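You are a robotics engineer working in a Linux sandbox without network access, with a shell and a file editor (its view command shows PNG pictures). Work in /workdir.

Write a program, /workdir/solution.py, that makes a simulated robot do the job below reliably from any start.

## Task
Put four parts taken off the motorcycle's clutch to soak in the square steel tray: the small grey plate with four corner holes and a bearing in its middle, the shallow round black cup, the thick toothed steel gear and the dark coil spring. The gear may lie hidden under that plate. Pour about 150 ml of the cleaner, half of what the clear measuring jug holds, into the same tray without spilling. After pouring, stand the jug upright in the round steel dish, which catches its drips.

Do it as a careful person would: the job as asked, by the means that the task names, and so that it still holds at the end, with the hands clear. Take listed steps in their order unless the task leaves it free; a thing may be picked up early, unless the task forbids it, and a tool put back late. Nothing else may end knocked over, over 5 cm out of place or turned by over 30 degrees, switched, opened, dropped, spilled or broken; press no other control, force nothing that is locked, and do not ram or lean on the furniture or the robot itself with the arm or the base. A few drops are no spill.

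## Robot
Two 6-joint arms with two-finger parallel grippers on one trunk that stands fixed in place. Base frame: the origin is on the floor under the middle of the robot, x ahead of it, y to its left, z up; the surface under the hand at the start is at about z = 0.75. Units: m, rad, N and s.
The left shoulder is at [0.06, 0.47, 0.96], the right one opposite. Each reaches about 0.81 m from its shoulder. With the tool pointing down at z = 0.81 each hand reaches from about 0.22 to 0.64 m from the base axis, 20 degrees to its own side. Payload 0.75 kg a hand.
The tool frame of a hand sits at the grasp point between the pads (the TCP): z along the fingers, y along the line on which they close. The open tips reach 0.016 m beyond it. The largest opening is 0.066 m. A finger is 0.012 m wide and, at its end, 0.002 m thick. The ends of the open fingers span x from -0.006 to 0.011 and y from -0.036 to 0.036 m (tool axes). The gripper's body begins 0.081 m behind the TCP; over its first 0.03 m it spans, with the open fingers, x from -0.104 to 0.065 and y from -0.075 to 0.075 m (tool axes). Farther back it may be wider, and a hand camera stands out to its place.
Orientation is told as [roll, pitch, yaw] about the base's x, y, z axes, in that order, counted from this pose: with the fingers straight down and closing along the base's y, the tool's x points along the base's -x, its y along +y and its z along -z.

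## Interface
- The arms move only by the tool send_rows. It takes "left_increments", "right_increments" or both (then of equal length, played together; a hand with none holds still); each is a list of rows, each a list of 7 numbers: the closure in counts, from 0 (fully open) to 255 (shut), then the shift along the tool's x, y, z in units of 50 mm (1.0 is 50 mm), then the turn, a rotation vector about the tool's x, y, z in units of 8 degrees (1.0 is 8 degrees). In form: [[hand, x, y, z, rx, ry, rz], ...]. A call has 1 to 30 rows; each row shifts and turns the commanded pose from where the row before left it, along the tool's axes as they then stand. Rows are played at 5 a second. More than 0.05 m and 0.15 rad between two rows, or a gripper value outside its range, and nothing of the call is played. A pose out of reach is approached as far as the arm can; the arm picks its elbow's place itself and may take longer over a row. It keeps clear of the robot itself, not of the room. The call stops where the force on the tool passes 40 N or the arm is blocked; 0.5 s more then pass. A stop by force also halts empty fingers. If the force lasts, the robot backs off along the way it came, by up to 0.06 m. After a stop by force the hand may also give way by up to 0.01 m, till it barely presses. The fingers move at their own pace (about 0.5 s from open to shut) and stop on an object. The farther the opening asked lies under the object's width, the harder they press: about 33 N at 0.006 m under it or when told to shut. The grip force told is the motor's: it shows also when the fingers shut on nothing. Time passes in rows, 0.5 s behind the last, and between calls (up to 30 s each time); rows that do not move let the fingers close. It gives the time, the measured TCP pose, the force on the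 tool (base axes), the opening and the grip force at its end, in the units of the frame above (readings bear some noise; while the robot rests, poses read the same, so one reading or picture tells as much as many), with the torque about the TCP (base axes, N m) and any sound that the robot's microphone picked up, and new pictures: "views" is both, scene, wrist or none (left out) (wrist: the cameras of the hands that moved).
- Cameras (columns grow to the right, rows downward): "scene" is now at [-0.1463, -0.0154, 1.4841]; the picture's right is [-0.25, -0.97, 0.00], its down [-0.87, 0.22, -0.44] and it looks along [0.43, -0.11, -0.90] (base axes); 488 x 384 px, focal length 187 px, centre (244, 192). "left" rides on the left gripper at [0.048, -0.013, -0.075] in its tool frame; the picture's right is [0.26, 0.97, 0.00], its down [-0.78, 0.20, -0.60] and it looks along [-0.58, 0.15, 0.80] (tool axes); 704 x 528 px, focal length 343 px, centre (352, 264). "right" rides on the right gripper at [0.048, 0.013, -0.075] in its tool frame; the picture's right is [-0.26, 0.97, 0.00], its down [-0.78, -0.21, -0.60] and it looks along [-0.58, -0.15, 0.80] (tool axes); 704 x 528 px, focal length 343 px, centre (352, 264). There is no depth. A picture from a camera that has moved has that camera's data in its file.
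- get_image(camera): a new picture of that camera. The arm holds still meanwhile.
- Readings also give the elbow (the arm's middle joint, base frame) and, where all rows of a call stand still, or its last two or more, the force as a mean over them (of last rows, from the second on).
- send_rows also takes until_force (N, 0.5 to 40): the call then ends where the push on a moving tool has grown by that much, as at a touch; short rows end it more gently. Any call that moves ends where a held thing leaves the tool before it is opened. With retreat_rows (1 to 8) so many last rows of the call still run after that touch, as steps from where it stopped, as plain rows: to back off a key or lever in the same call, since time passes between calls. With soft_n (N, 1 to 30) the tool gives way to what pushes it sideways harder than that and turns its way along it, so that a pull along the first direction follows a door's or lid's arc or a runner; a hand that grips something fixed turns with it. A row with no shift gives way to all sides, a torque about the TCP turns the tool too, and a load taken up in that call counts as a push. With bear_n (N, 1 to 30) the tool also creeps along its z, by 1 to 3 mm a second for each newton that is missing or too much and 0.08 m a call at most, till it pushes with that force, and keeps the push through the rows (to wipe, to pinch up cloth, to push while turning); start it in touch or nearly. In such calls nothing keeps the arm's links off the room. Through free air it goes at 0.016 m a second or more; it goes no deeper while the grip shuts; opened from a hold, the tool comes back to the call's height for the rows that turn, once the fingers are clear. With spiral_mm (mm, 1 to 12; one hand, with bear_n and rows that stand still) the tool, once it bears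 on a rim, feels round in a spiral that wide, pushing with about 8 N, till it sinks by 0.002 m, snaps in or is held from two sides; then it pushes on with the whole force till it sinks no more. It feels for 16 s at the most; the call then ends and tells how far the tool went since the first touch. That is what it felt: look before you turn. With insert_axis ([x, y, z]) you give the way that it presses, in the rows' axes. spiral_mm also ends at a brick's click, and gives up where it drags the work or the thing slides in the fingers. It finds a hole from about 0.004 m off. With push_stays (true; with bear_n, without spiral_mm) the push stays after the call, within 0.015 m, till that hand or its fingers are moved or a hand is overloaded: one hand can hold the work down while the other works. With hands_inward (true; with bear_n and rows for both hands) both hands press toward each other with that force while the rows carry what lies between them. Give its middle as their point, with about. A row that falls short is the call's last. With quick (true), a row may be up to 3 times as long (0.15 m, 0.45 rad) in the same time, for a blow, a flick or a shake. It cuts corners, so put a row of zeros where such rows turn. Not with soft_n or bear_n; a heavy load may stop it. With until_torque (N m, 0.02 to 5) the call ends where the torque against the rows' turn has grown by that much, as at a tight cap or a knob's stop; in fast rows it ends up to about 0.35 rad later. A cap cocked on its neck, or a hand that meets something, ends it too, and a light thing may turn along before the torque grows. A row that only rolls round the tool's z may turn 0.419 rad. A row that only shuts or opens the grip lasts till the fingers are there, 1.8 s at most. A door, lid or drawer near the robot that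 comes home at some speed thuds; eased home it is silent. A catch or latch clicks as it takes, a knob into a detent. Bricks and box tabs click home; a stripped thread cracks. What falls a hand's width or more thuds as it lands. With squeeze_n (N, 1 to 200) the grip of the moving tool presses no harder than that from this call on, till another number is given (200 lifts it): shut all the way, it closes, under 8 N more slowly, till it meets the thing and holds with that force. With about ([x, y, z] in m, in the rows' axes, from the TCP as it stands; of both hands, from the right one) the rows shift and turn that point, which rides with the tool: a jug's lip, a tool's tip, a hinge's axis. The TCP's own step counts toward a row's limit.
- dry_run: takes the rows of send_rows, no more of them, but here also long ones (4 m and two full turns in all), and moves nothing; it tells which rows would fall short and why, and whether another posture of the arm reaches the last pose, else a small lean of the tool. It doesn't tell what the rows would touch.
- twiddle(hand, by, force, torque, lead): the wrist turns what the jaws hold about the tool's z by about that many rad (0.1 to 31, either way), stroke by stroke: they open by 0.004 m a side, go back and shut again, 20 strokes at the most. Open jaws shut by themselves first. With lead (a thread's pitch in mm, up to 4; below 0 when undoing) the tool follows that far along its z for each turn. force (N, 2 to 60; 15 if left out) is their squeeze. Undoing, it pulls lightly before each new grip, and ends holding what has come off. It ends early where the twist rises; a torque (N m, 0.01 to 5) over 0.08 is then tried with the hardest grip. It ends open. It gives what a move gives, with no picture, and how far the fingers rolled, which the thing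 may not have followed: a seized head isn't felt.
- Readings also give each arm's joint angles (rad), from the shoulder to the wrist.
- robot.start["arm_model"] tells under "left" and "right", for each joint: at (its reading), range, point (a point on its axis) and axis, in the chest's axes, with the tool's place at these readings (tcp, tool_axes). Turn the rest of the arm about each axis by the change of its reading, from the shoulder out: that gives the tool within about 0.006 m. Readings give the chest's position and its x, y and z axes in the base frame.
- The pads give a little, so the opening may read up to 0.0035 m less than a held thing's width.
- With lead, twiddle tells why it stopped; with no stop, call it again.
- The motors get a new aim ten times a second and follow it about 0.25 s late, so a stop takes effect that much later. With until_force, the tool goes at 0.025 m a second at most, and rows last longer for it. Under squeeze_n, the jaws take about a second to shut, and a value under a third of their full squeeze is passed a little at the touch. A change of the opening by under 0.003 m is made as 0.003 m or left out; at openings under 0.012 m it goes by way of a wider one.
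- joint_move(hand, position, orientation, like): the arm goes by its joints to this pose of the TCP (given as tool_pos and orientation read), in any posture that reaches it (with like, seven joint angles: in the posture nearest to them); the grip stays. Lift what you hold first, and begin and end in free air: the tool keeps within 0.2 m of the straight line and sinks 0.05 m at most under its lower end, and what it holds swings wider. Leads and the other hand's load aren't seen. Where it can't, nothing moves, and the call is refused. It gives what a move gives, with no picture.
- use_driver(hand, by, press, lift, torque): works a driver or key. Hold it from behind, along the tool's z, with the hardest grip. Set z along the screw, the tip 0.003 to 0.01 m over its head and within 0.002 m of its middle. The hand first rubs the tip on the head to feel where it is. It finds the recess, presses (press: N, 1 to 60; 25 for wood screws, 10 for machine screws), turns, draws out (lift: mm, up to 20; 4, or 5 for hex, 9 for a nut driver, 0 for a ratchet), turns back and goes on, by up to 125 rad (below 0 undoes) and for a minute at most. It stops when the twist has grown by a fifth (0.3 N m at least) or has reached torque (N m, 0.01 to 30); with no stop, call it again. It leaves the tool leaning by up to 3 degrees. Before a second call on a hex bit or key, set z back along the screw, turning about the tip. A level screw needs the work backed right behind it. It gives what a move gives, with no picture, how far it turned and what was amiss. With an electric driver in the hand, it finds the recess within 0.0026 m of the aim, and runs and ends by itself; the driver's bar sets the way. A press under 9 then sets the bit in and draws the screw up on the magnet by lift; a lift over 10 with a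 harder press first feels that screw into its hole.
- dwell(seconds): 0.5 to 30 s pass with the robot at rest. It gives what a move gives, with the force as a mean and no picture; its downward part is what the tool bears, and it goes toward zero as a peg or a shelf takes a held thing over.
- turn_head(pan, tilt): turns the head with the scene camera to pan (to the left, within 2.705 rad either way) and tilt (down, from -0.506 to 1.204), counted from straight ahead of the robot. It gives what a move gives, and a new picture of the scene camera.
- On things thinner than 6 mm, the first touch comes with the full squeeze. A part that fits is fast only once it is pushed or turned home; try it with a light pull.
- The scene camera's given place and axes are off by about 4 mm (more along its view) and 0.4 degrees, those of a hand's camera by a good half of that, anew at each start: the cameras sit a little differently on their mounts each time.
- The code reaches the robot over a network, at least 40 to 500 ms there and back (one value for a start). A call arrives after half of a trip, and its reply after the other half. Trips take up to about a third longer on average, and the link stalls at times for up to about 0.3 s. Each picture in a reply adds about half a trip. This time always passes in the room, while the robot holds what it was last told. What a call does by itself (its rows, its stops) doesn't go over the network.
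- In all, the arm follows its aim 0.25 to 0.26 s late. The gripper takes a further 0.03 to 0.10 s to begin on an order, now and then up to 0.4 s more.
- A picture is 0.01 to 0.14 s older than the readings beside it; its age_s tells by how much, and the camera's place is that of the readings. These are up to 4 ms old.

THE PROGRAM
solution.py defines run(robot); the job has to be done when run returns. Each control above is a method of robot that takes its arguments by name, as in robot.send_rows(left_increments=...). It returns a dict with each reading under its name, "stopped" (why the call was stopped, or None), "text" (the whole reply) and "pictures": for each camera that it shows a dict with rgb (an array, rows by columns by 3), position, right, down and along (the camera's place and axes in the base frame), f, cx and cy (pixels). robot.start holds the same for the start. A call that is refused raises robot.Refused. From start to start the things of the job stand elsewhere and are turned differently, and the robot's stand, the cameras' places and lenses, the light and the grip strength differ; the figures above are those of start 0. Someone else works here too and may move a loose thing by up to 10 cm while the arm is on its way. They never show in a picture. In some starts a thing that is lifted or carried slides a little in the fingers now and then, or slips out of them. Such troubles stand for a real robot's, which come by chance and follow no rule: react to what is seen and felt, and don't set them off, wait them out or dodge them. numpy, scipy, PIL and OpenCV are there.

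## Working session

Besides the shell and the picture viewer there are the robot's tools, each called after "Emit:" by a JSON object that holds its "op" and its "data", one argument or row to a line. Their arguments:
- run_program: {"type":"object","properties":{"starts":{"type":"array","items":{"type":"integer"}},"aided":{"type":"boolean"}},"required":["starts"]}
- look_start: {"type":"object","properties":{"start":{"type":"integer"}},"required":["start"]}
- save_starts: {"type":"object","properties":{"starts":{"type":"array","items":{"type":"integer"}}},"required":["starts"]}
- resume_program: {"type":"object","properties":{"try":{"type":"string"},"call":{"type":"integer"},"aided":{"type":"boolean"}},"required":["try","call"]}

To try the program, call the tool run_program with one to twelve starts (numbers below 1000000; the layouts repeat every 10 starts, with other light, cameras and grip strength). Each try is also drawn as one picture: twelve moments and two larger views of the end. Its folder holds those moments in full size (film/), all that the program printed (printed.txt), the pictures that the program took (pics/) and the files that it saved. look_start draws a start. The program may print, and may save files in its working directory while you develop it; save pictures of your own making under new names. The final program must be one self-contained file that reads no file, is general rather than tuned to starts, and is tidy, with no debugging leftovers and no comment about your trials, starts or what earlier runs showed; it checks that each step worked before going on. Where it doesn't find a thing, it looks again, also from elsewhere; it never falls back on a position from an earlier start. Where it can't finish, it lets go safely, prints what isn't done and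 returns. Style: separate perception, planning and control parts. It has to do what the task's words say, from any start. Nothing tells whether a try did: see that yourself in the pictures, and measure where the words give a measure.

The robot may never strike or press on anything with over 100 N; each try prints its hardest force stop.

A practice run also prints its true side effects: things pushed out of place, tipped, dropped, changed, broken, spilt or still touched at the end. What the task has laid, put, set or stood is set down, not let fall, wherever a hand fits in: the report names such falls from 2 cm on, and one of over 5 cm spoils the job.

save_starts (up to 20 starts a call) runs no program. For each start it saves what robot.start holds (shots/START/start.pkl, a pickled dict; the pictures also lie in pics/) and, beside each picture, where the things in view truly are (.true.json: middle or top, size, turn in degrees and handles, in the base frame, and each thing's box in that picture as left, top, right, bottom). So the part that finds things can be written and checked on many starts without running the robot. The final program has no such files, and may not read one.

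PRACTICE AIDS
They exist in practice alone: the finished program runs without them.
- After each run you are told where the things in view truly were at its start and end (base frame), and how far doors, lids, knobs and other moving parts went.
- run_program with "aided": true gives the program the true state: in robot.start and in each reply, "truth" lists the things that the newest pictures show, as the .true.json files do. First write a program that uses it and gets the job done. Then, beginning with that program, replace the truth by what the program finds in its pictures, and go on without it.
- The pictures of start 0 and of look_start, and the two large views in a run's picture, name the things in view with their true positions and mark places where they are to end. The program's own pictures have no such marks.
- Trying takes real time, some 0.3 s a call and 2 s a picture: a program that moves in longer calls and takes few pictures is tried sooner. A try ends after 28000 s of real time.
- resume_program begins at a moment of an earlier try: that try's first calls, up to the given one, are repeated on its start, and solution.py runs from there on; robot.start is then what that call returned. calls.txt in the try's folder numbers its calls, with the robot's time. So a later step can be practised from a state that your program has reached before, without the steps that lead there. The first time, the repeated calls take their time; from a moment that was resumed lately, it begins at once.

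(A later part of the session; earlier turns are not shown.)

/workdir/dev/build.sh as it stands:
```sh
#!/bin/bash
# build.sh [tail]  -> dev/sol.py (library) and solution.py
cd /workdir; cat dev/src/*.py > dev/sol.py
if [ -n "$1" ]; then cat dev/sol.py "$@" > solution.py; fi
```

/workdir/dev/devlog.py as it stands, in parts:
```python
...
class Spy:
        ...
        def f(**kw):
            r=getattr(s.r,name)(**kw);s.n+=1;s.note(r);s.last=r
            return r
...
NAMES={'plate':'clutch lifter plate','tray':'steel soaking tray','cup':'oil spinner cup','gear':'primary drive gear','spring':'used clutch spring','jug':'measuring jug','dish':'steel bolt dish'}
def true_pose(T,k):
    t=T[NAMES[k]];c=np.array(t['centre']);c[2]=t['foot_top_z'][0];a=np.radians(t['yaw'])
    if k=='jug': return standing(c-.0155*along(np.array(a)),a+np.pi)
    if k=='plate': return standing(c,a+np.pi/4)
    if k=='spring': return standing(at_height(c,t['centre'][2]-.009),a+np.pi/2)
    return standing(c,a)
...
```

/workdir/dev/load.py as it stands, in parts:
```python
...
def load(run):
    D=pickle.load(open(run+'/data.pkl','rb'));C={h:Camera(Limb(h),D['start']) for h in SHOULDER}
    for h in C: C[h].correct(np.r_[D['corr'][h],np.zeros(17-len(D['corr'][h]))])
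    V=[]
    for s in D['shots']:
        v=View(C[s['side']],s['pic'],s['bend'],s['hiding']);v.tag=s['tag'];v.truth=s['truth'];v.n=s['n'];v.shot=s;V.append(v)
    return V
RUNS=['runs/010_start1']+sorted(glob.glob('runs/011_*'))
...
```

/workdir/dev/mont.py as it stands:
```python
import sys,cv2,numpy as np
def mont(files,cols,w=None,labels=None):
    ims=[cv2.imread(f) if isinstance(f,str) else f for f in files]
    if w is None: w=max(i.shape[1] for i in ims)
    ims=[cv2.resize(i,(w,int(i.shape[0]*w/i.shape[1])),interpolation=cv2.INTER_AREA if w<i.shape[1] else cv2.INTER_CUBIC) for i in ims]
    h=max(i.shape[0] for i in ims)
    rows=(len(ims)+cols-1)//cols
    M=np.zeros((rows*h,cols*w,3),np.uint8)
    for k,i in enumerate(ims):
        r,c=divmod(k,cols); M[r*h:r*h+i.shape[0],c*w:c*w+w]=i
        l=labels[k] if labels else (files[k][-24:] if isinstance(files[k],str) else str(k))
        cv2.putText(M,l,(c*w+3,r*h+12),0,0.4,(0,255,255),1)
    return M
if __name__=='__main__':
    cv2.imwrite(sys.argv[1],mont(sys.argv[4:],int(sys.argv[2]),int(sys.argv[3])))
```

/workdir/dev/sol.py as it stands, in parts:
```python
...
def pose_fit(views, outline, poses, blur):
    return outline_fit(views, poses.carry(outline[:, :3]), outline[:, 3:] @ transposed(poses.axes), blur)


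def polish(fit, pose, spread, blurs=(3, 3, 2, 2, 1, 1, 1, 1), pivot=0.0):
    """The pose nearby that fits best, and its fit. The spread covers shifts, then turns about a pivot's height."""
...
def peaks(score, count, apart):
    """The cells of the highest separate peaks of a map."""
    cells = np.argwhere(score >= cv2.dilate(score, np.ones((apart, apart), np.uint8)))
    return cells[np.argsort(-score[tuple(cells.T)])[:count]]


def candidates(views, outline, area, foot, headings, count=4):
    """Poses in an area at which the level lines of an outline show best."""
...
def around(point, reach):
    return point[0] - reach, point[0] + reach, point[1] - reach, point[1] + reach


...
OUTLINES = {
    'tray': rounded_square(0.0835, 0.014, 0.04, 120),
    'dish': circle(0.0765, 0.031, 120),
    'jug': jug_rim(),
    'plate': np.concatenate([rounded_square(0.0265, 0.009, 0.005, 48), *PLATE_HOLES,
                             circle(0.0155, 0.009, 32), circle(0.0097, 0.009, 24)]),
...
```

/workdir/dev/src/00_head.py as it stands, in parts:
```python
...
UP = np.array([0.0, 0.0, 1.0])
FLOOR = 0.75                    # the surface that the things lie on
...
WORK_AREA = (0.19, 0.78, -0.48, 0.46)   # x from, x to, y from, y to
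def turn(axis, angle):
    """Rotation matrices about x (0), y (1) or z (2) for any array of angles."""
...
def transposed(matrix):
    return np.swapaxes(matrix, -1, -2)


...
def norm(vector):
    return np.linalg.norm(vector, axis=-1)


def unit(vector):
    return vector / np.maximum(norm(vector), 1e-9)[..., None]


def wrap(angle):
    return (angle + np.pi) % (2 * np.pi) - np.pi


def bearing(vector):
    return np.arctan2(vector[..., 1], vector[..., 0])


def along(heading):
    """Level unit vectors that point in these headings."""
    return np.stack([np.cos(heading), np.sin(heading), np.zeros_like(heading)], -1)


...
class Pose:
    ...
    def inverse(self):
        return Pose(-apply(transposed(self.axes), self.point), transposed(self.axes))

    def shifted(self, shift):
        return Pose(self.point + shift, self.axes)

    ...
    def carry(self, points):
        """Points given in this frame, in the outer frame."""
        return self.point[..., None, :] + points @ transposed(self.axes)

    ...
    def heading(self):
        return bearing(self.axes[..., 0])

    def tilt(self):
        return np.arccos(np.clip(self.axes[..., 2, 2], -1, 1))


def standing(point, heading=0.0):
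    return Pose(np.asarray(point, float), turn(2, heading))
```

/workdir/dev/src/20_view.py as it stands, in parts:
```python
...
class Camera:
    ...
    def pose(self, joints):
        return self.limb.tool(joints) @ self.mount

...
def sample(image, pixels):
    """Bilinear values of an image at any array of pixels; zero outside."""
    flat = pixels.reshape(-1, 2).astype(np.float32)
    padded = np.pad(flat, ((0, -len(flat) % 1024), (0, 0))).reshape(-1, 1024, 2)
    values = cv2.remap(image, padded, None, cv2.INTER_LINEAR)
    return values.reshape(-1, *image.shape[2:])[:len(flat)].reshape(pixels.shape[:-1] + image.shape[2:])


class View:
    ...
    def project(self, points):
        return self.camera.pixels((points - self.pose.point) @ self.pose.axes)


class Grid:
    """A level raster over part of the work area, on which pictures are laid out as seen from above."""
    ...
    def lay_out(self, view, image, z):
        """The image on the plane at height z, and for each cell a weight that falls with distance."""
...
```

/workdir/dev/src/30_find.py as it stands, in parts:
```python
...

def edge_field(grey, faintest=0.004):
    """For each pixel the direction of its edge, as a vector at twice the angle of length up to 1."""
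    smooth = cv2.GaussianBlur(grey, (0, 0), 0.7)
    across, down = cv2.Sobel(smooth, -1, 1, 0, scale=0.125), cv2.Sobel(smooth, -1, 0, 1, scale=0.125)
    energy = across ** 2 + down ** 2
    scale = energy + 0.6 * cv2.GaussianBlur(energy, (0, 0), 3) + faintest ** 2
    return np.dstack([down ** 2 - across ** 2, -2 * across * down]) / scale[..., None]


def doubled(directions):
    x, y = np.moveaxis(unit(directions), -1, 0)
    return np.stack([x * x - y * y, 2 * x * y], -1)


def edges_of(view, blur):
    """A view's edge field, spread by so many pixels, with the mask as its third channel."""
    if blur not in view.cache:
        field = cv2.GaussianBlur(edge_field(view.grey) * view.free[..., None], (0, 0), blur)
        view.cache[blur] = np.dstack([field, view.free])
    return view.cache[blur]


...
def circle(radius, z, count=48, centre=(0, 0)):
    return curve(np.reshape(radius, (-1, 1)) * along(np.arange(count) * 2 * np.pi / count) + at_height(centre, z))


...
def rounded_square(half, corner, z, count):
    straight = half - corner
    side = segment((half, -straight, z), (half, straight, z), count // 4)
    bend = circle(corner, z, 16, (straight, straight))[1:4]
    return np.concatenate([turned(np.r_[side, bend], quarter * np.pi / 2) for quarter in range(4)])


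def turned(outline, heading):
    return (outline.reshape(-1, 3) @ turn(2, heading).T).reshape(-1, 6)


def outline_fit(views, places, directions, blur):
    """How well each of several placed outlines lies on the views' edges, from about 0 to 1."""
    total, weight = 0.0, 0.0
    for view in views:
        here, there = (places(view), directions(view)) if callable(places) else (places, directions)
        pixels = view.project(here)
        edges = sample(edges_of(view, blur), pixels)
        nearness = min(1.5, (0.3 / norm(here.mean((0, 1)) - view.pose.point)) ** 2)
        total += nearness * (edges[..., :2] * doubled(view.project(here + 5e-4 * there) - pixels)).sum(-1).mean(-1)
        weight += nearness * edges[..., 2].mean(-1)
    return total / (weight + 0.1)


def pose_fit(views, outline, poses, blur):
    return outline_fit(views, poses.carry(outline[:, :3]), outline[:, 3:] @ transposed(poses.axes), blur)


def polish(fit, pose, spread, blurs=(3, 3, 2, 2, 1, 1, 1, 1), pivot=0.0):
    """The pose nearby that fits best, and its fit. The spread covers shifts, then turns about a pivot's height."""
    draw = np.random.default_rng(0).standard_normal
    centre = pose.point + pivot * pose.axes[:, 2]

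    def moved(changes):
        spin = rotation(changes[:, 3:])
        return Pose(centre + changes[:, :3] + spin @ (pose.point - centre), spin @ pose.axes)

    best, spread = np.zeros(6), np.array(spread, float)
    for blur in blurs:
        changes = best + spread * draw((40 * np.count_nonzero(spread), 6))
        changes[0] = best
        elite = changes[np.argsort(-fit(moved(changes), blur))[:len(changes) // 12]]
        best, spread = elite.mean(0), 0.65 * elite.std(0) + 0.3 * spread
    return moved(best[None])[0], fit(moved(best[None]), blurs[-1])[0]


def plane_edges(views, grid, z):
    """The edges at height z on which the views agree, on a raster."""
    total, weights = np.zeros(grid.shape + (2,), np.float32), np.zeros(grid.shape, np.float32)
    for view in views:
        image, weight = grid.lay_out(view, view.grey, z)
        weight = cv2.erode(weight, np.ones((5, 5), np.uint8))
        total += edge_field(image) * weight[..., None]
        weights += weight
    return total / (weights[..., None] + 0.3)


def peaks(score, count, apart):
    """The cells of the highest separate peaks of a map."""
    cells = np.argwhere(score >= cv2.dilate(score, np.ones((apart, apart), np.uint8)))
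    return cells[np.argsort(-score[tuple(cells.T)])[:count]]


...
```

View /workdir/out/a.png

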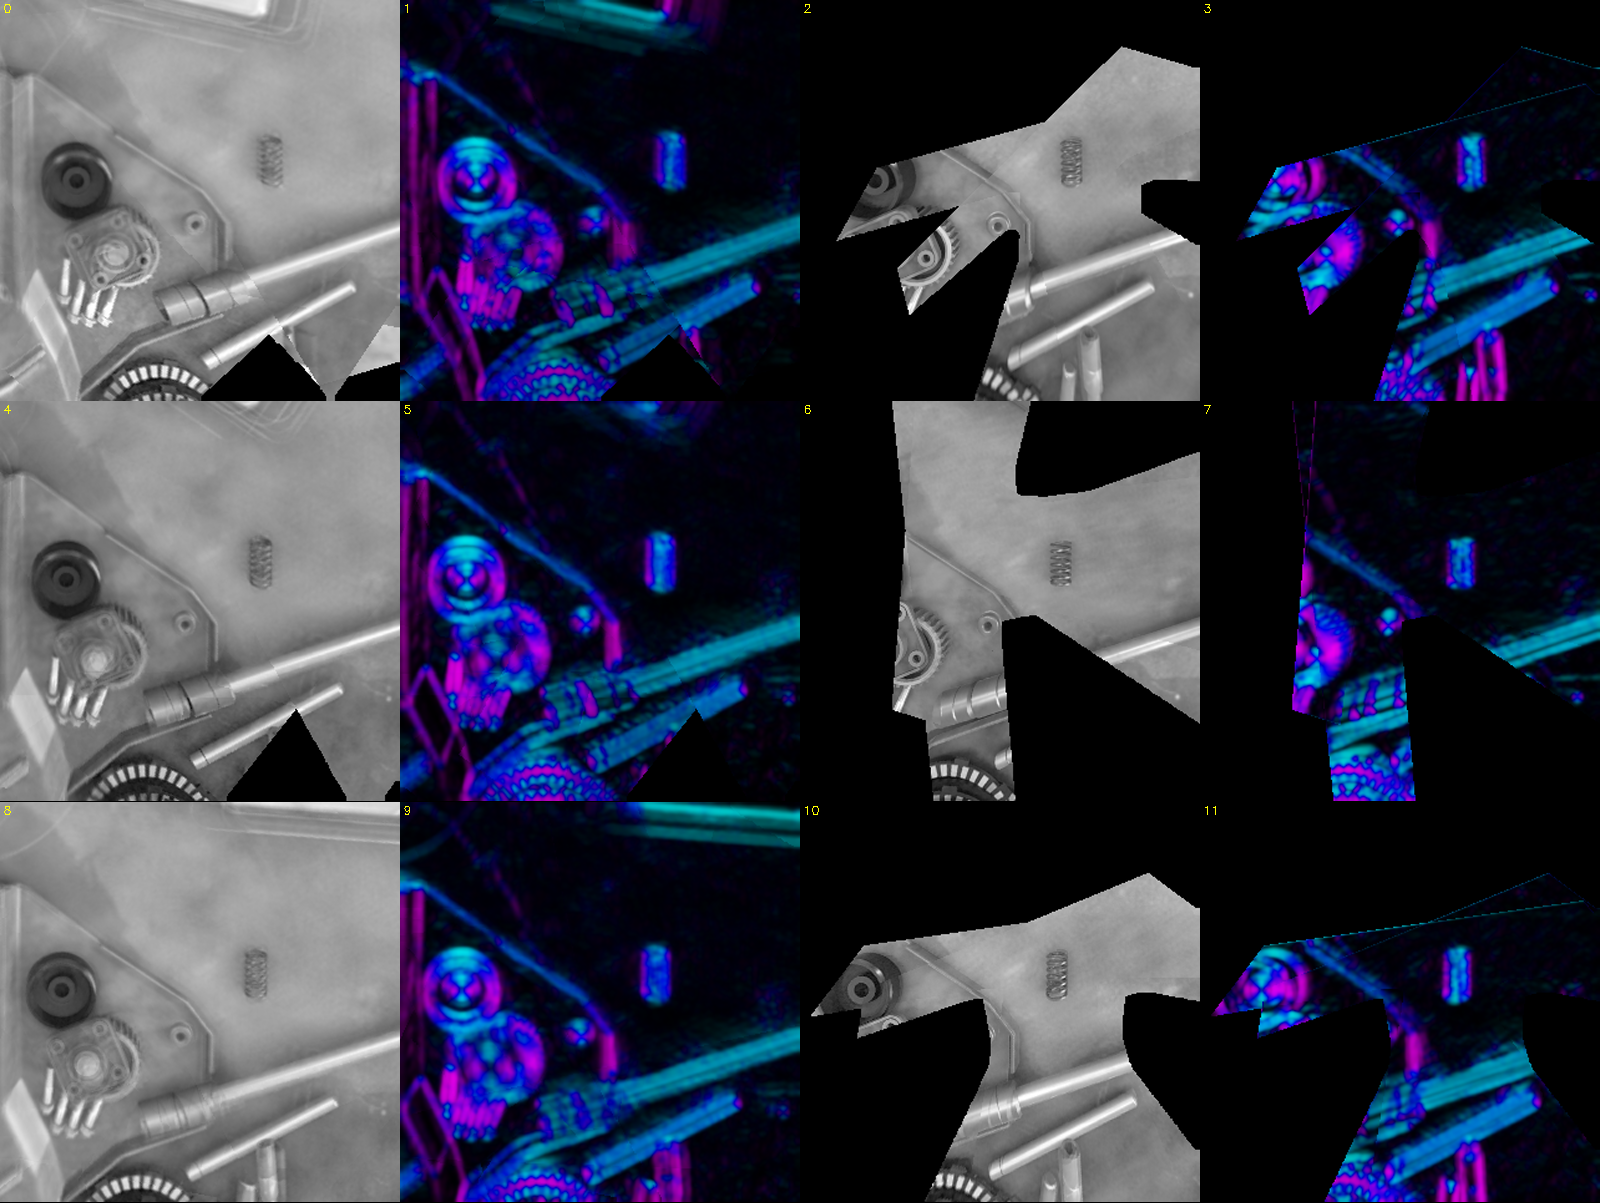

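```bash
cd /workdir; cat > dev/u2.py <<'E'
exec(open('dev/load.py').read())
def stripe_field(grey):
    smooth = np.log(cv2.GaussianBlur(grey, (0, 0), 0.6) + 0.05)
    across, down = cv2.Sobel(smooth, -1, 1, 0, scale=0.125), cv2.Sobel(smooth, -1, 0, 1, scale=0.125)
    field = cv2.GaussianBlur(np.dstack([down ** 2 - across ** 2, -2 * across * down, across ** 2 + down ** 2]), (0, 0), 1.2)
    return field / (field[..., 2:] + 0.05 ** 2)
def plane_field(views, grid, z, field_of):
    total, weights = 0, 0
    for view in views:
        image, weight = grid.lay_out(view, view.grey, z)
        weight = cv2.erode(weight, np.ones((5, 5), np.uint8))[..., None]
        total, weights = total + field_of(image) * weight, weights + weight
    return total / (weights + 0.3)
def find_spring(views,area,foot):
    grid=Grid(area,.001);field=plane_field(views,grid,foot+.01,stripe_field)
    cells=np.stack(np.meshgrid(*[np.arange(-32,33)]*2,indexing='ij'),-1)
    headings=np.arange(30)*np.pi/30;scores=[]
    for h in headings:
        l,s=np.moveaxis(np.abs(cells@turn(2,h)[:2,:2]),-1,0)
        body=(l<17.5)&(s<9.5);core=(l<17.5)&(s<5);flank=(l<16)&(s>7)&(s<10.5);near=(l<28)&(s<20)&((l>21)|(s>13))
        busy=body/body.sum()-near/near.sum();way=core/core.sum()-.5*flank/flank.sum()
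        ks=[way*np.cos(2*h),-way*np.sin(2*h),busy]
        scores.append(sum(cv2.filter2D(field[...,i],-1,k.astype(np.float32),borderType=cv2.BORDER_CONSTANT) for i,k in enumerate(ks))/2)
    best=np.argmax(scores,0);top=np.max(scores,0)
    return [(standing([grid.x[i],grid.y[j],foot],headings[best[i,j]]),top[i,j]) for i,j in peaks(top,3,25)]
for run in RUNS:
    V=load(run);T=true_pose(V[-1].truth,'spring');out=run[-7:]
    for S,area in (([v for v in V if v.tag=='survey'],WORK_AREA),([v for v in V if v.tag=='spring'],around(T.point,.13))):
        t=time.time()
        R=find_spring(S,area,FLOOR)
        out+=' | '+' '.join('%.2f(%d)'%(f,norm(p.point-T.point)*1e3) for p,f in R[:3])+' %s %.0f'%(((R[0][0].point-T.point)[:2]*1e3).round(1),np.degrees(wrap(2*(R[0][0].heading()-T.heading()))/2))+' %.1fs'%(time.time()-t)
    print(out)
E
python dev/u2.py
```

```text
_start1 | 0.45(6) 0.40(149) 0.35(657) [-3.  6.] 0 2.7s | 0.60(7) 0.38(124) 0.31(114) [-2.  7.] 0 0.3s
_start0 | 0.54(1) 0.38(157) 0.34(654) [-1. -1.] 0 2.6s | 0.52(1) 0.37(113) 0.36(137) [-1. -1.] 0 0.2s
start12 | 0.45(8) 0.38(161) 0.38(667) [ 7. -5.] 0 2.3s | 0.61(9) 0.32(114) 0.25(104) [ 9. -4.] 0 0.2s
start15 | 0.50(5) 0.39(664) 0.38(153) [-3.  4.] 0 2.6s | 0.55(5) 0.40(107) 0.35(125) [-3.  4.] 0 0.3s
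_start2 | 0.50(9) 0.40(667) 0.38(160) [ 9. -4.] 0 2.5s | 0.63(9) 0.50(120) 0.34(119) [ 9. -4.] 0 0.3s
_start3 | 0.50(7) 0.36(151) 0.34(652) [-5.  6.] 0 2.6s | 0.52(7) 0.37(133) 0.35(121) [-5.  6.] 0 0.2s
_start4 | 0.48(3) 0.37(155) 0.37(186) [3. 1.] 0 2.3s | 0.52(4) 0.38(113) 0.36(144) [4. 1.] 0 0.2s
_start5 | 0.44(4) 0.38(153) 0.37(664) [-3.  3.] 0 2.4s | 0.57(4) 0.32(106) 0.31(63) [-2.  4.] 0 0.2s
_start6 | 0.43(3) 0.38(154) 0.33(182) [-3.  1.] 0 2.6s | 0.55(2) 0.43(109) 0.29(110) [-2.  2.] 0 0.3s
_start7 | 0.42(5) 0.36(151) 0.32(654) [3. 5.] 0 2.7s | 0.50(7) 0.37(140) 0.36(109) [4. 6.] 0 0.3s
_start8 | 0.41(3) 0.38(159) 0.35(188) [-1. -3.] 0 2.7s | 0.50(1) 0.41(114) 0.29(128) [ 0. -2.] 0 0.3s
_start9 | 0.48(15) 0.38(668) 0.35(167) [ 12. -10.] 0 2.6s | 0.58(15) 0.44(127) 0.29(123) [12. -9.] 0 0.3s
```

```bash
cd /workdir; python - <<'E'
s=open('dev/u2.py').read()
s=s[:s.index('for run in RUNS')]+'''
def coil_fit(views,pose,pitch):
    x,y=np.meshgrid(np.arange(-16,16.1,.5)*1e-3,np.arange(-4,4.1,2)*1e-3)
    points=pose.carry(np.stack([x,y,np.full_like(x,.013)],-1).reshape(-1,3)).reshape(x.shape+(3,))
    total=weight=0
    for view in views:
        pixels=view.project(points)
        rows=np.diff(np.log(sample(view.grey,pixels)+.05),axis=1)
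        wave=np.abs((rows*np.exp(2j*np.pi*x[:,1:]/pitch)).mean(1)).mean()
        w=sample(view.free,pixels).min()*min(1.5,(0.3/norm(pose.point-view.pose.point))**3*abs(unit(pose.point-view.pose.point)[2]))
        total+=w*wave;weight+=w
    return total/(weight+.1)
for run in RUNS[::2]:
    V=load(run);T=true_pose(V[-1].truth,'spring');out=run[-7:]
    for S,area in (([v for v in V if v.tag=='survey'],WORK_AREA),([v for v in V if v.tag=='spring'],around(T.point,.13))):
        R=find_spring(S,area,FLOOR)
        print(run[-7:],[np.round([coil_fit(S,p,k*1e-3)*1e3 for k in (4,4.5,4.75,5,5.25,5.5,6,7)]).astype(int).tolist() for p,f in R])
'''
open('dev/u2b.py','w').write(s)
E
python dev/u2b.py
```

```text
_start1 [[7, 8, 11, 20, 28, 33, 28, 8], [10, 10, 9, 10, 10, 10, 11, 17], [18, 15, 11, 7, 6, 6, 9, 19]]
_start1 [[14, 19, 25, 37, 42, 41, 34, 14], [20, 19, 21, 23, 23, 21, 18, 21], [1, 3, 5, 5, 4, 3, 7, 7]]
start12 [[11, 13, 16, 22, 29, 34, 31, 11], [19, 18, 16, 14, 12, 12, 15, 25], [21, 15, 10, 8, 5, 5, 11, 16]]
start12 [[16, 13, 16, 21, 26, 35, 42, 13], [10, 7, 4, 6, 9, 10, 10, 6], [8, 6, 7, 8, 8, 7, 6, 11]]
_start2 [[17, 20, 23, 29, 36, 42, 38, 14], [24, 19, 12, 9, 8, 7, 13, 19], [17, 18, 18, 14, 12, 14, 17, 26]]
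_start2 [[19, 21, 23, 35, 46, 50, 35, 21], [15, 22, 22, 23, 31, 39, 36, 10], [9, 9, 11, 10, 11, 13, 11, 8]]
_start4 [[8, 12, 16, 24, 32, 39, 33, 10], [12, 14, 12, 12, 12, 11, 11, 19], [16, 9, 7, 7, 7, 8, 12, 7]]
_start4 [[13, 15, 19, 26, 32, 38, 36, 7], [14, 26, 25, 24, 30, 36, 32, 13], [13, 35, 35, 31, 25, 20, 24, 34]]
_start6 [[7, 8, 13, 19, 26, 30, 27, 9], [8, 8, 8, 10, 10, 9, 8, 14], [16, 11, 8, 8, 6, 6, 11, 8]]
_start6 [[15, 23, 21, 29, 39, 42, 32, 13], [13, 23, 21, 20, 26, 34, 29, 9], [12, 8, 11, 9, 7, 8, 8, 6]]
_start8 [[7, 10, 8, 14, 21, 25, 22, 8], [12, 14, 14, 13, 11, 9, 10, 20], [10, 6, 5, 7, 7, 8, 9, 7]]
_start8 [[12, 16, 21, 30, 39, 42, 35, 12], [12, 17, 20, 18, 20, 29, 31, 8], [8, 11, 11, 5, 6, 10, 6, 9]]
```

```bash
cd /workdir; cat > dev/u4.py <<'E'
exec(open('dev/load.py').read())
def jug_pose(V,S):
    O=OUTLINES['jug'];T=true_pose(V[-1].truth,'jug')
    c=candidates(S,O,around(T.point,.03),FLOOR,T.heading()+np.array([0.]),1)[0]
    return polish(lambda p,b:pose_fit(S,O,p,b),c,[.002,.002,.002,0,0,.05])
def unrolled(v,J,r0=.0475,r1=.057):
    z=np.arange(.075,-.01,-.0005)[:,None];a=bearing(v.pose.point-J.point)+np.linspace(-np.pi/2,1.5*np.pi,440)
    P=J.point+(r0+(r1-r0)*z/.145)[...,None]*along(a)+z[...,None]*UP
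    return cv2.remap(v.rgb,v.project(P).astype(np.float32),None,cv2.INTER_CUBIC).clip(0,1)
if __name__=='__main__':
  ims=[]
  for run in RUNS[:6]:
    V=load(run);S=[v for v in V if v.tag=='jug'];J,f=jug_pose(V,S);print(J.point.round(4),round(f,2))
    J.point[2]=FLOOR
    for v in S[:2]:
        u=unrolled(v,J);g=(u[...,1]-u[...,0])/(u.mean(-1)+.05)
        for im in ((u[...,::-1]*255).astype(np.uint8),np.dstack([np.clip(128+g*700,0,255)]*3).astype(np.uint8)):
            im=np.ascontiguousarray(im);im[10::20,::40]=(0,0,255);im[150,::10]=(0,255,255);ims.append(im)
  cv2.imwrite('out/a.png',mont(ims,4))
E
python dev/u4.py
```

```text
[ 0.4065 -0.0157  0.7513] 0.16
[ 0.367  -0.0527  0.7549] 0.14
[ 0.2772 -0.0676  0.7481] 0.08
[0.2776 0.0152 0.7571] 0.13
[ 0.305  -0.053   0.7496] 0.1
[ 0.3665 -0.0579  0.7534] 0.15
```

View /workdir/out/a.png

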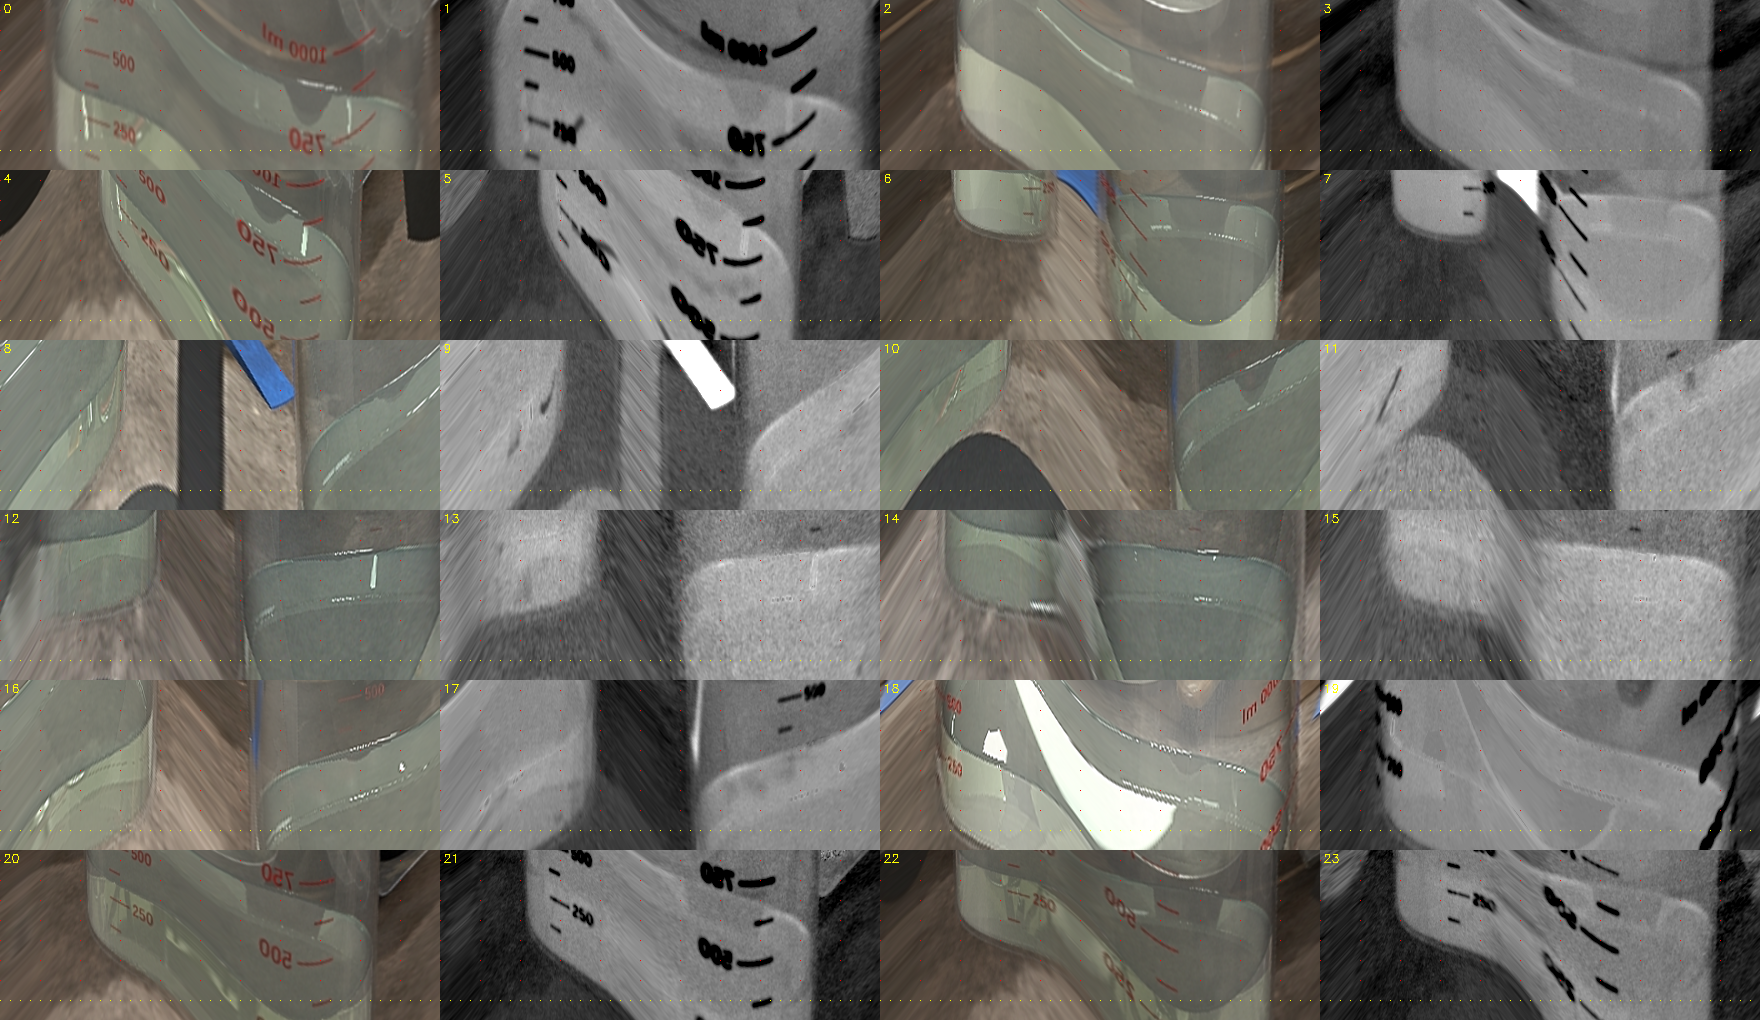

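```bash
cd /workdir; sed -i 's/around(T.point,.03)/around(T.point,.12)/' dev/u4.py; python dev/u4.py
```

```text
[ 0.3908 -0.0313  0.7508] 0.43
[ 0.3876 -0.0863  0.7511] 0.44
[ 0.2971 -0.0383  0.751 ] 0.45
[0.2916 0.0213 0.7509] 0.4
[ 0.2981 -0.0374  0.7513] 0.45
[ 0.3864 -0.0817  0.7507] 0.38
```

View /workdir/out/a.png

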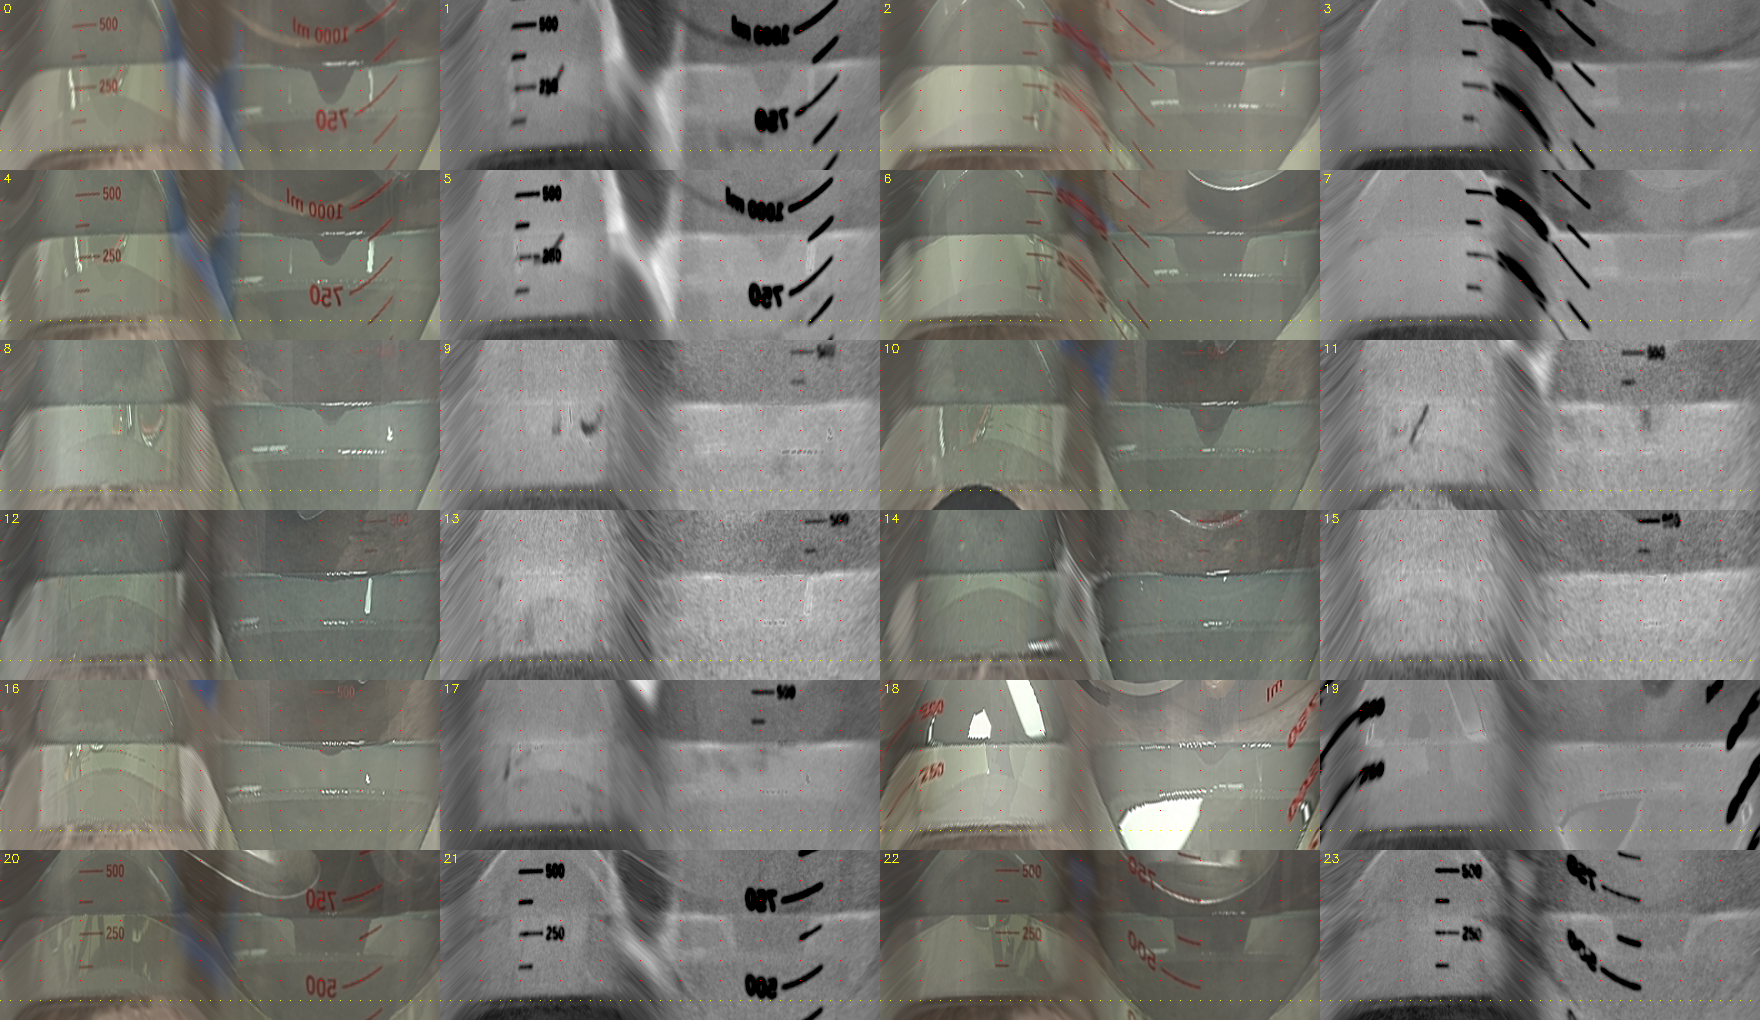

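```bash
cd /workdir; python - <<'E'
s=open('dev/src/30_find.py').read()
a=s.index('def plane_edges');b=s.index('def peaks')
s=s[:a]+'''def plane_field(views, grid, z, field_of):
    """A field, such as the edges, on the plane at height z, as far as the views agree on it."""
    total, weights = 0, 0
    for view in views:
        image, weight = grid.lay_out(view, view.grey, z)
        weight = cv2.erode(weight, np.ones((5, 5), np.uint8))[..., None]
        total, weights = total + field_of(image) * weight, weights + weight
    return total / (weights + 0.3)


def correlate(field, kernel):
    return sum(cv2.filter2D(field[..., i], -1, kernel[..., i].astype(np.float32), borderType=cv2.BORDER_CONSTANT)
               for i in range(field.shape[-1]))


def best_cells(scores, border, count, apart):
    """Row, column and layer of the highest separate peaks in a stack of maps, away from the border."""
    top = np.max(scores, 0)
    cells = np.argwhere((top >= cv2.dilate(top, np.ones((apart, apart), np.uint8)))[border:-border, border:-border]) + border
    return [(i, j, np.argmax([score[i, j] for score in scores])) for i, j in cells[np.argsort(-top[tuple(cells.T)])[:count]]]


def around(point, reach):
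    return point[0] - reach, point[0] + reach, point[1] - reach, point[1] + reach


def widened(area, margin):
    return np.add(area, [-margin, margin, -margin, margin])


def outline_guesses(views, outline, area, foot, headings):
    """Poses in an area at which the level lines of an outline show best."""
    half = int(norm(outline[:, :2]).max() / 0.002) + 1
    grid = Grid(widened(area, half * 0.002), 0.001)
    fields = {z: cv2.GaussianBlur(plane_field(views, grid, foot + z, edge_field), (0, 0), 1.2)[::2, ::2]
              for z in set(outline[:, 2])}
    scores = []
    for heading in headings:
        score = 0
        for z, field in fields.items():
            line = turned(outline[outline[:, 2] == z], heading)
            kernel = np.zeros((2 * half + 1, 2 * half + 1, 2))
            np.add.at(kernel, tuple(np.round(line[:, :2].T / 0.002).astype(int) + half), doubled(line[:, [4, 3]]))
            score += correlate(field, kernel)
        scores.append(score)
    return [standing([grid.x[2 * i], grid.y[2 * j], foot], headings[k]) for i, j, k in best_cells(scores, half, 4, 9)]


def stripe_field(grey):
    """For each pixel the direction of the stripes about it, at twice the angle, and how busy it is, up to 1."""
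    across, down = gradients(np.log(cv2.GaussianBlur(grey, (0, 0), 0.6) + 0.05))
    field = np.dstack([down ** 2 - across ** 2, -2 * across * down, across ** 2 + down ** 2])
    field = cv2.GaussianBlur(field, (0, 0), 1.2)
    return field / (field[..., 2:] + 0.05 ** 2)


def spring_template(heading):
    """A busy patch with cross stripes inside and two long flanks, on calm ground; in cells of 1 mm."""
    cells = np.stack(np.meshgrid(*[np.arange(-32, 33)] * 2, indexing='ij'), -1)
    length, side = np.moveaxis(np.abs(cells @ turn(2, heading)[:2, :2]), -1, 0)
    body, core, flanks, ground = [zone / zone.sum() for zone in (
        (length < 17.5) & (side < 9.5), (length < 17.5) & (side < 5), (length < 16) & (side > 7) & (side < 10.5),
        (length < 28) & (side < 20) & ((length > 21) | (side > 13)))]
    stripes = core - flanks / 2
    return np.dstack([stripes * np.cos(2 * heading), -stripes * np.sin(2 * heading), body - ground]) / 2


def coil_rhythm(views, pose):
    """How much more the brightness along a pose's x beats at the spring's pitch than at other ones."""
    x, y = np.meshgrid(np.linspace(-0.016, 0.016, 65), np.linspace(-0.004, 0.004, 5))
    points = pose.carry(np.stack([x, y, np.full_like(x, 0.013)], -1))
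    total, weight = 0.0, 0.1
    for view in views:
        pixels = view.project(points)
        steps = np.diff(np.log(sample(view.grey, pixels) + 0.05), axis=1)
        own, finer, coarser = [np.abs((steps * np.exp(2j * np.pi * x[:, 1:] / pitch)).mean(1)).mean()
                               for pitch in (0.0055, 0.004, 0.007)]
        share = sample(view.free, pixels).min() * min(1.5, (0.3 / norm(pose.point - view.pose.point)) ** 3)
        total, weight = total + share * (own - (finer + coarser) / 2), weight + share
    return total / weight


def spring_sightings(views, area, foot):
    """Poses in an area that look like the lying spring, each with its fit."""
    grid = Grid(widened(area, 0.032), 0.001)
    field = plane_field(views, grid, foot + 0.01, stripe_field)
    headings = np.arange(30) * np.pi / 30
    scores = [correlate(field, spring_template(heading)) for heading in headings]
    found = [(standing([grid.x[i], grid.y[j], foot], headings[k]), scores[k][i, j]) for i, j, k in best_cells(scores, 32, 5, 25)]
    return [(pose, score + 6 * coil_rhythm(views, pose)) for pose, score in found]


def jug_rim():
    angle = wrap(np.arange(96) * 2 * np.pi / 96)
    return circle(0.0588 + 0.0113 * np.exp(-(np.abs(angle) / 0.36) ** 1.8), 0.1455, 96)


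@dataclass(frozen=True)
class Appearance:
    """The edges of a thing in its own frame, the headings that differ, and the fit that counts as seeing it."""
    outline: np.ndarray
    headings: np.ndarray
    least_fit: float


PLATE_HOLES = [circle(radius, 0.006, 12, (x, y)) for x in (-0.018, 0.018) for y in (-0.018, 0.018)
               for radius in (0.003, 0.0062)]
APPEARANCE = {
    'tray': Appearance(rounded_square(0.0835, 0.014, 0.0392, 120), np.radians(np.arange(0, 90, 2.5)), 0.36),
    'dish': Appearance(circle(0.0765, 0.0325, 120), np.zeros(1), 0.3),
    'jug': Appearance(jug_rim(), np.radians(np.arange(0, 360, 10)), 0.24),
    'plate': Appearance(np.concatenate([rounded_square(0.0265, 0.009, 0.006, 48), *PLATE_HOLES, circle(0.0155, 0.012, 32),
                                        circle(0.0097, 0.012, 24)]), np.radians(np.arange(0, 90, 6)), 0.24),
    'cup': Appearance(np.concatenate([circle(0.0272, 0.015, 64), circle(0.0243, 0.015, 48), circle(0.011, 0.012, 24)]),
                      np.zeros(1), 0.26),
    'gear': Appearance(np.concatenate([circle(0.0257, 0.015, 64), circle(0.022, 0.015, 64)]), np.zeros(1), 0.26),
    'spring': Appearance(None, None, 0.46),
}


def refit(name, views, pose, slack=0.003, rise=0.002):
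    """The pose of a standing thing close to a guess, and its fit."""
    if name == 'spring':
        return max(spring_sightings(views, around(pose.point, 3 * slack), pose.point[2]), key=fit_of, default=(pose, 0.0))
    look = APPEARANCE[name]
    spread = [slack, slack, rise, 0, 0, 0.06 if len(look.headings) > 1 else 0]
    return polish(lambda poses, blur: pose_fit(views, look.outline, poses, blur), pose, spread)


def sightings(name, views, area, feet):
    """The poses in an area at which a thing shows, best first, each with its fit."""
    look = APPEARANCE[name]
    if name == 'spring':
        found = spring_sightings(views, area, feet[0])
    else:
        found = [refit(name, views, guess, 0.002) for foot in feet
                 for guess in outline_guesses(views, look.outline, area, foot, look.headings)]
    return sorted((sighting for sighting in found if fit_of(sighting) > look.least_fit), key=fit_of, reverse=True)


def fit_of(sighting):
    return sighting[1]


def clutter_map(views, pose):
    """A function that tells for points about a part how much seems to lie there, from 0 to 1."""
    grid = Grid(around(pose.point, 0.07), 0.001)
    busy = plane_field(views, grid, pose.point[2] + 0.007, stripe_field)[..., 2].copy()
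    return lambda points: sample(busy, (points[..., 1::-1] - [grid.y[0], grid.x[0]]) / grid.step)


# ======================================================================================
# Perception: the jug in the hand, and its contents
# ======================================================================================

JUG_RADIUS, JUG_FLARE = 0.0475, 0.0655          # inside, at the foot, and its growth with height
JUG_FLOOR = 0.004                               # where the liquid's edge would show with nothing in it
JUG_OUTLINE = np.concatenate([jug_rim(), circle(0.048, 0.002, 48)])


def refit_jug(views, pose):
    """The pose of the jug close to a guess, with its tilt, and its fit."""
    def fit(poses, blur):
        return pose_fit(views, JUG_OUTLINE, poses, blur)

    pose, _ = polish(fit, pose, [0.007, 0.007, 0.007, 0.04, 0.04, 0.05], (6, 5, 4, 3, 3, 2), pivot=0.14)
    return polish(fit, pose, [0.002, 0.002, 0.001, 0.02, 0.02, 0.03], (2, 2, 1, 1, 1, 1), pivot=0.14)


def level_profiles(view, jug, levels):
    """How clearly the liquid's edge shows at each level: by brightness on the near wall, by tint on the far one."""
    towards_eye = bearing(jug.inverse().carry(view.pose.point[None])[0])
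    tint = (view.rgb[..., 1] - view.rgb[..., 0]) / (view.rgb.mean(-1) + 0.05)
    profiles = []
    for image, side, step in ((np.log(view.grey), 0, 0.05), (tint, np.pi, 0.03)):
        outward = along(towards_eye + side + np.linspace(-0.9, 0.9, 60))
        z = levels[:, None] - (JUG_RADIUS + JUG_FLARE * levels[:, None]) * (outward @ jug.axes[2]) / jug.axes[2, 2]
        pixels = view.project(jug.carry((JUG_RADIUS + JUG_FLARE * z[..., None]) * outward + z[..., None] * UP))
        strip = cv2.GaussianBlur(sample(image, pixels), (0, 0), 1.5, sigmaY=2.5)
        clear = cv2.erode(sample(view.free, pixels), np.ones((21, 7), np.uint8))
        profiles.append((np.tanh(-7 * np.gradient(strip, axis=0) / step) * clear).mean(1))
    return profiles


def jug_contents(views, jug):
    """The millilitres in a nearly upright jug, or None where the views do not agree on a level."""
    levels = np.arange(0.007, 0.07, 0.00025)
    near, far = np.mean([level_profiles(view, jug, levels) for view in views], 0)
    close = np.abs(levels[:, None] - levels) < 0.004
    i, j = np.unravel_index(np.argmax(np.where(close, near[:, None] + far, -1)), close.shape)
    if min(near[i], far[j]) < 0.15:
        return None
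    depth = np.linspace(JUG_FLOOR, (levels[i] + levels[j]) / 2, 50)
    return 1e6 * np.pi * np.mean((JUG_RADIUS + JUG_FLARE * depth) ** 2) * (depth[-1] - depth[0])

'''
s=s.replace('''def edge_field(grey, faintest=0.004):''','''def gradients(image):
    return cv2.Sobel(image, -1, 1, 0, scale=0.125), cv2.Sobel(image, -1, 0, 1, scale=0.125)


def edge_field(grey, faintest=0.004):''').replace('''    smooth = cv2.GaussianBlur(grey, (0, 0), 0.7)
    across, down = cv2.Sobel(smooth, -1, 1, 0, scale=0.125), cv2.Sobel(smooth, -1, 0, 1, scale=0.125)
''','''    across, down = gradients(cv2.GaussianBlur(grey, (0, 0), 0.7))
''')
a=s.index('def outline_fit');b=s.index('def polish')
s=s[:a]+'''def pose_fit(views, outline, poses, blur):
    """How well an outline lies on the views' edges at each of several poses, from about 0 to 1."""
    places, directions = poses.carry(outline[:, :3]), outline[:, 3:] @ transposed(poses.axes)
    total, weight = 0.0, 0.1
    for view in views:
        pixels = view.project(places)
        edges = sample(edges_of(view, blur), pixels)
        nearness = min(1.5, (0.3 / norm(places.mean((0, 1)) - view.pose.point)) ** 2)
        total += nearness * (edges[..., :2] * doubled(view.project(places + 5e-4 * directions) - pixels)).sum(-1).mean(-1)
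        weight += nearness * edges[..., 2].mean(-1)
    return total / weight


'''+s[b:]
open('dev/src/30_find.py','w').write(s)
E
dev/build.sh; cat > dev/u5.py <<'E'
exec(open('dev/load.py').read())
for k in APPEARANCE: APPEARANCE[k]=replace(APPEARANCE[k],least_fit=0)
for run in RUNS:
    V=load(run);S=[v for v in V if v.tag=='survey'];out=run[-7:];t=time.time();P={}
    for k in ('tray','dish','jug','plate','cup','spring'):
        T=true_pose(V[0].truth if NAMES[k] in V[0].truth else V[13].truth,k)
        R=sightings(k,S,WORK_AREA,[T.point[2] if k!='spring' else FLOOR]);P[k]=R[0][0]
        r2=[f for p,f in R if norm(p.point-R[0][0].point)>.02]
        out+=' %s %.2f/%.2f(%d,%.1f)'%(k[:2],R[0][1],r2[0] if r2 else 0,norm(R[0][0].point-T.point)*1e3,(R[0][0].point[2]-T.point[2])*1e3)
    out+=' %.0fs'%(time.time()-t)
    J=[v for v in V if v.tag=='jug'][:3]
    p,f=refit_jug(J,P['jug'].shifted([.008,-.005,.006]))
    print(out,'| %.2f tilt %.1f z %.4f'%(f,np.degrees(p.tilt()),p.point[2]),[None if x is None else round(x) for x in [jug_contents(J,p)]+[jug_contents([v],p) for v in J]])
E
python dev/u5.py
```

```text
_start1 tr 0.59/0.23(3,-0.6) di 0.48/0.19(7,-1.1) ju 0.48/0.16(3,-0.4) pl 0.35/0.14(7,-0.7) cu 0.39/0.21(6,-1.2) sp 0.59/0.38(6,0.0) 18s | 0.35 tilt 0.1 z 0.7497 [298, 298, 299, 295]
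_start0 tr 0.59/0.21(1,-0.5) di 0.49/0.20(2,-1.2) ju 0.48/0.15(1,-0.4) pl 0.32/0.13(2,-0.6) cu 0.39/0.21(2,-1.0) sp 0.77/0.36(1,0.0) 18s | 0.36 tilt 0.1 z 0.7502 [293, 292, 296, 292]
start12 tr 0.58/0.30(9,-0.3) di 0.49/0.18(6,-1.1) ju 0.51/0.20(7,-0.8) pl 0.34/0.13(8,-0.5) cu 0.40/0.22(8,-1.1) sp 0.60/0.32(8,0.0) 18s | 0.35 tilt 0.1 z 0.7500 [296, 296, 298, 294]
start15 tr 0.58/0.26(3,-0.4) di 0.46/0.17(4,-1.4) ju 0.48/0.14(2,-0.3) pl 0.34/0.13(4,-0.5) cu 0.38/0.20(3,-1.5) sp 0.71/0.33(5,0.0) 17s | 0.30 tilt 0.7 z 0.7497 [295, 292, 293, 298]
_start2 tr 0.57/0.30(10,-0.4) di 0.49/0.18(7,-1.3) ju 0.50/0.24(8,-0.9) pl 0.35/0.13(8,-0.3) cu 0.39/0.21(9,-1.1) sp 0.67/0.34(9,0.0) 18s | 0.37 tilt 0.1 z 0.7498 [295, 298, 293, 296]
_start3 tr 0.58/0.18(5,-0.9) di 0.47/0.19(6,-1.2) ju 0.45/0.14(4,-0.6) pl 0.31/0.13(7,-1.4) cu 0.37/0.21(7,-1.8) sp 0.72/0.33(7,0.0) 17s | 0.29 tilt 0.3 z 0.7497 [295, 295, 296, 294]
_start4 tr 0.59/0.35(4,0.0) di 0.47/0.19(4,-1.2) ju 0.45/0.11(2,-0.4) pl 0.34/0.13(3,-0.5) cu 0.39/0.22(3,-1.4) sp 0.66/0.34(3,0.0) 19s | 0.34 tilt 0.6 z 0.7499 [298, 296, 296, 300]
_start5 tr 0.58/0.28(2,-0.3) di 0.46/0.17(3,-1.2) ju 0.49/0.27(2,-0.9) pl 0.34/0.12(4,-0.3) cu 0.38/0.21(3,-1.4) sp 0.58/0.35(4,0.0) 17s | 0.30 tilt 0.3 z 0.7502 [297, 301, 298, 289]
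_start6 tr 0.60/0.31(1,-0.4) di 0.48/0.20(2,-1.2) ju 0.49/0.16(1,-0.7) pl 0.33/0.14(3,-0.2) cu 0.40/0.22(2,-0.9) sp 0.56/0.37(3,0.0) 16s | 0.26 tilt 0.5 z 0.7494 [295, 300, 296, 295]
_start7 tr 0.56/0.31(6,-0.2) di 0.49/0.20(10,-1.0) ju 0.47/0.16(7,-0.2) pl 0.29/0.14(7,-0.7) cu 0.38/0.22(7,-1.0) sp 0.55/0.35(5,0.0) 16s | 0.26 tilt 0.5 z 0.7494 [297, 300, 298, 293]
_start8 tr 0.60/0.33(3,-0.4) di 0.51/0.21(2,-0.5) ju 0.48/0.16(3,-0.1) pl 0.35/0.12(3,-0.6) cu 0.39/0.23(3,-1.6) sp 0.52/0.35(3,0.0) 17s | 0.36 tilt 0.8 z 0.7498 [293, 293, 291, 296]
_start9 tr 0.56/0.27(13,-0.1) di 0.47/0.17(10,-1.3) ju 0.46/0.15(10,0.1) pl 0.33/0.12(14,-0.5) cu 0.36/0.20(14,-1.1) sp 0.64/0.32(15,0.0) 16s | 0.36 tilt 0.2 z 0.7497 [295, 297, 293, 292]
```

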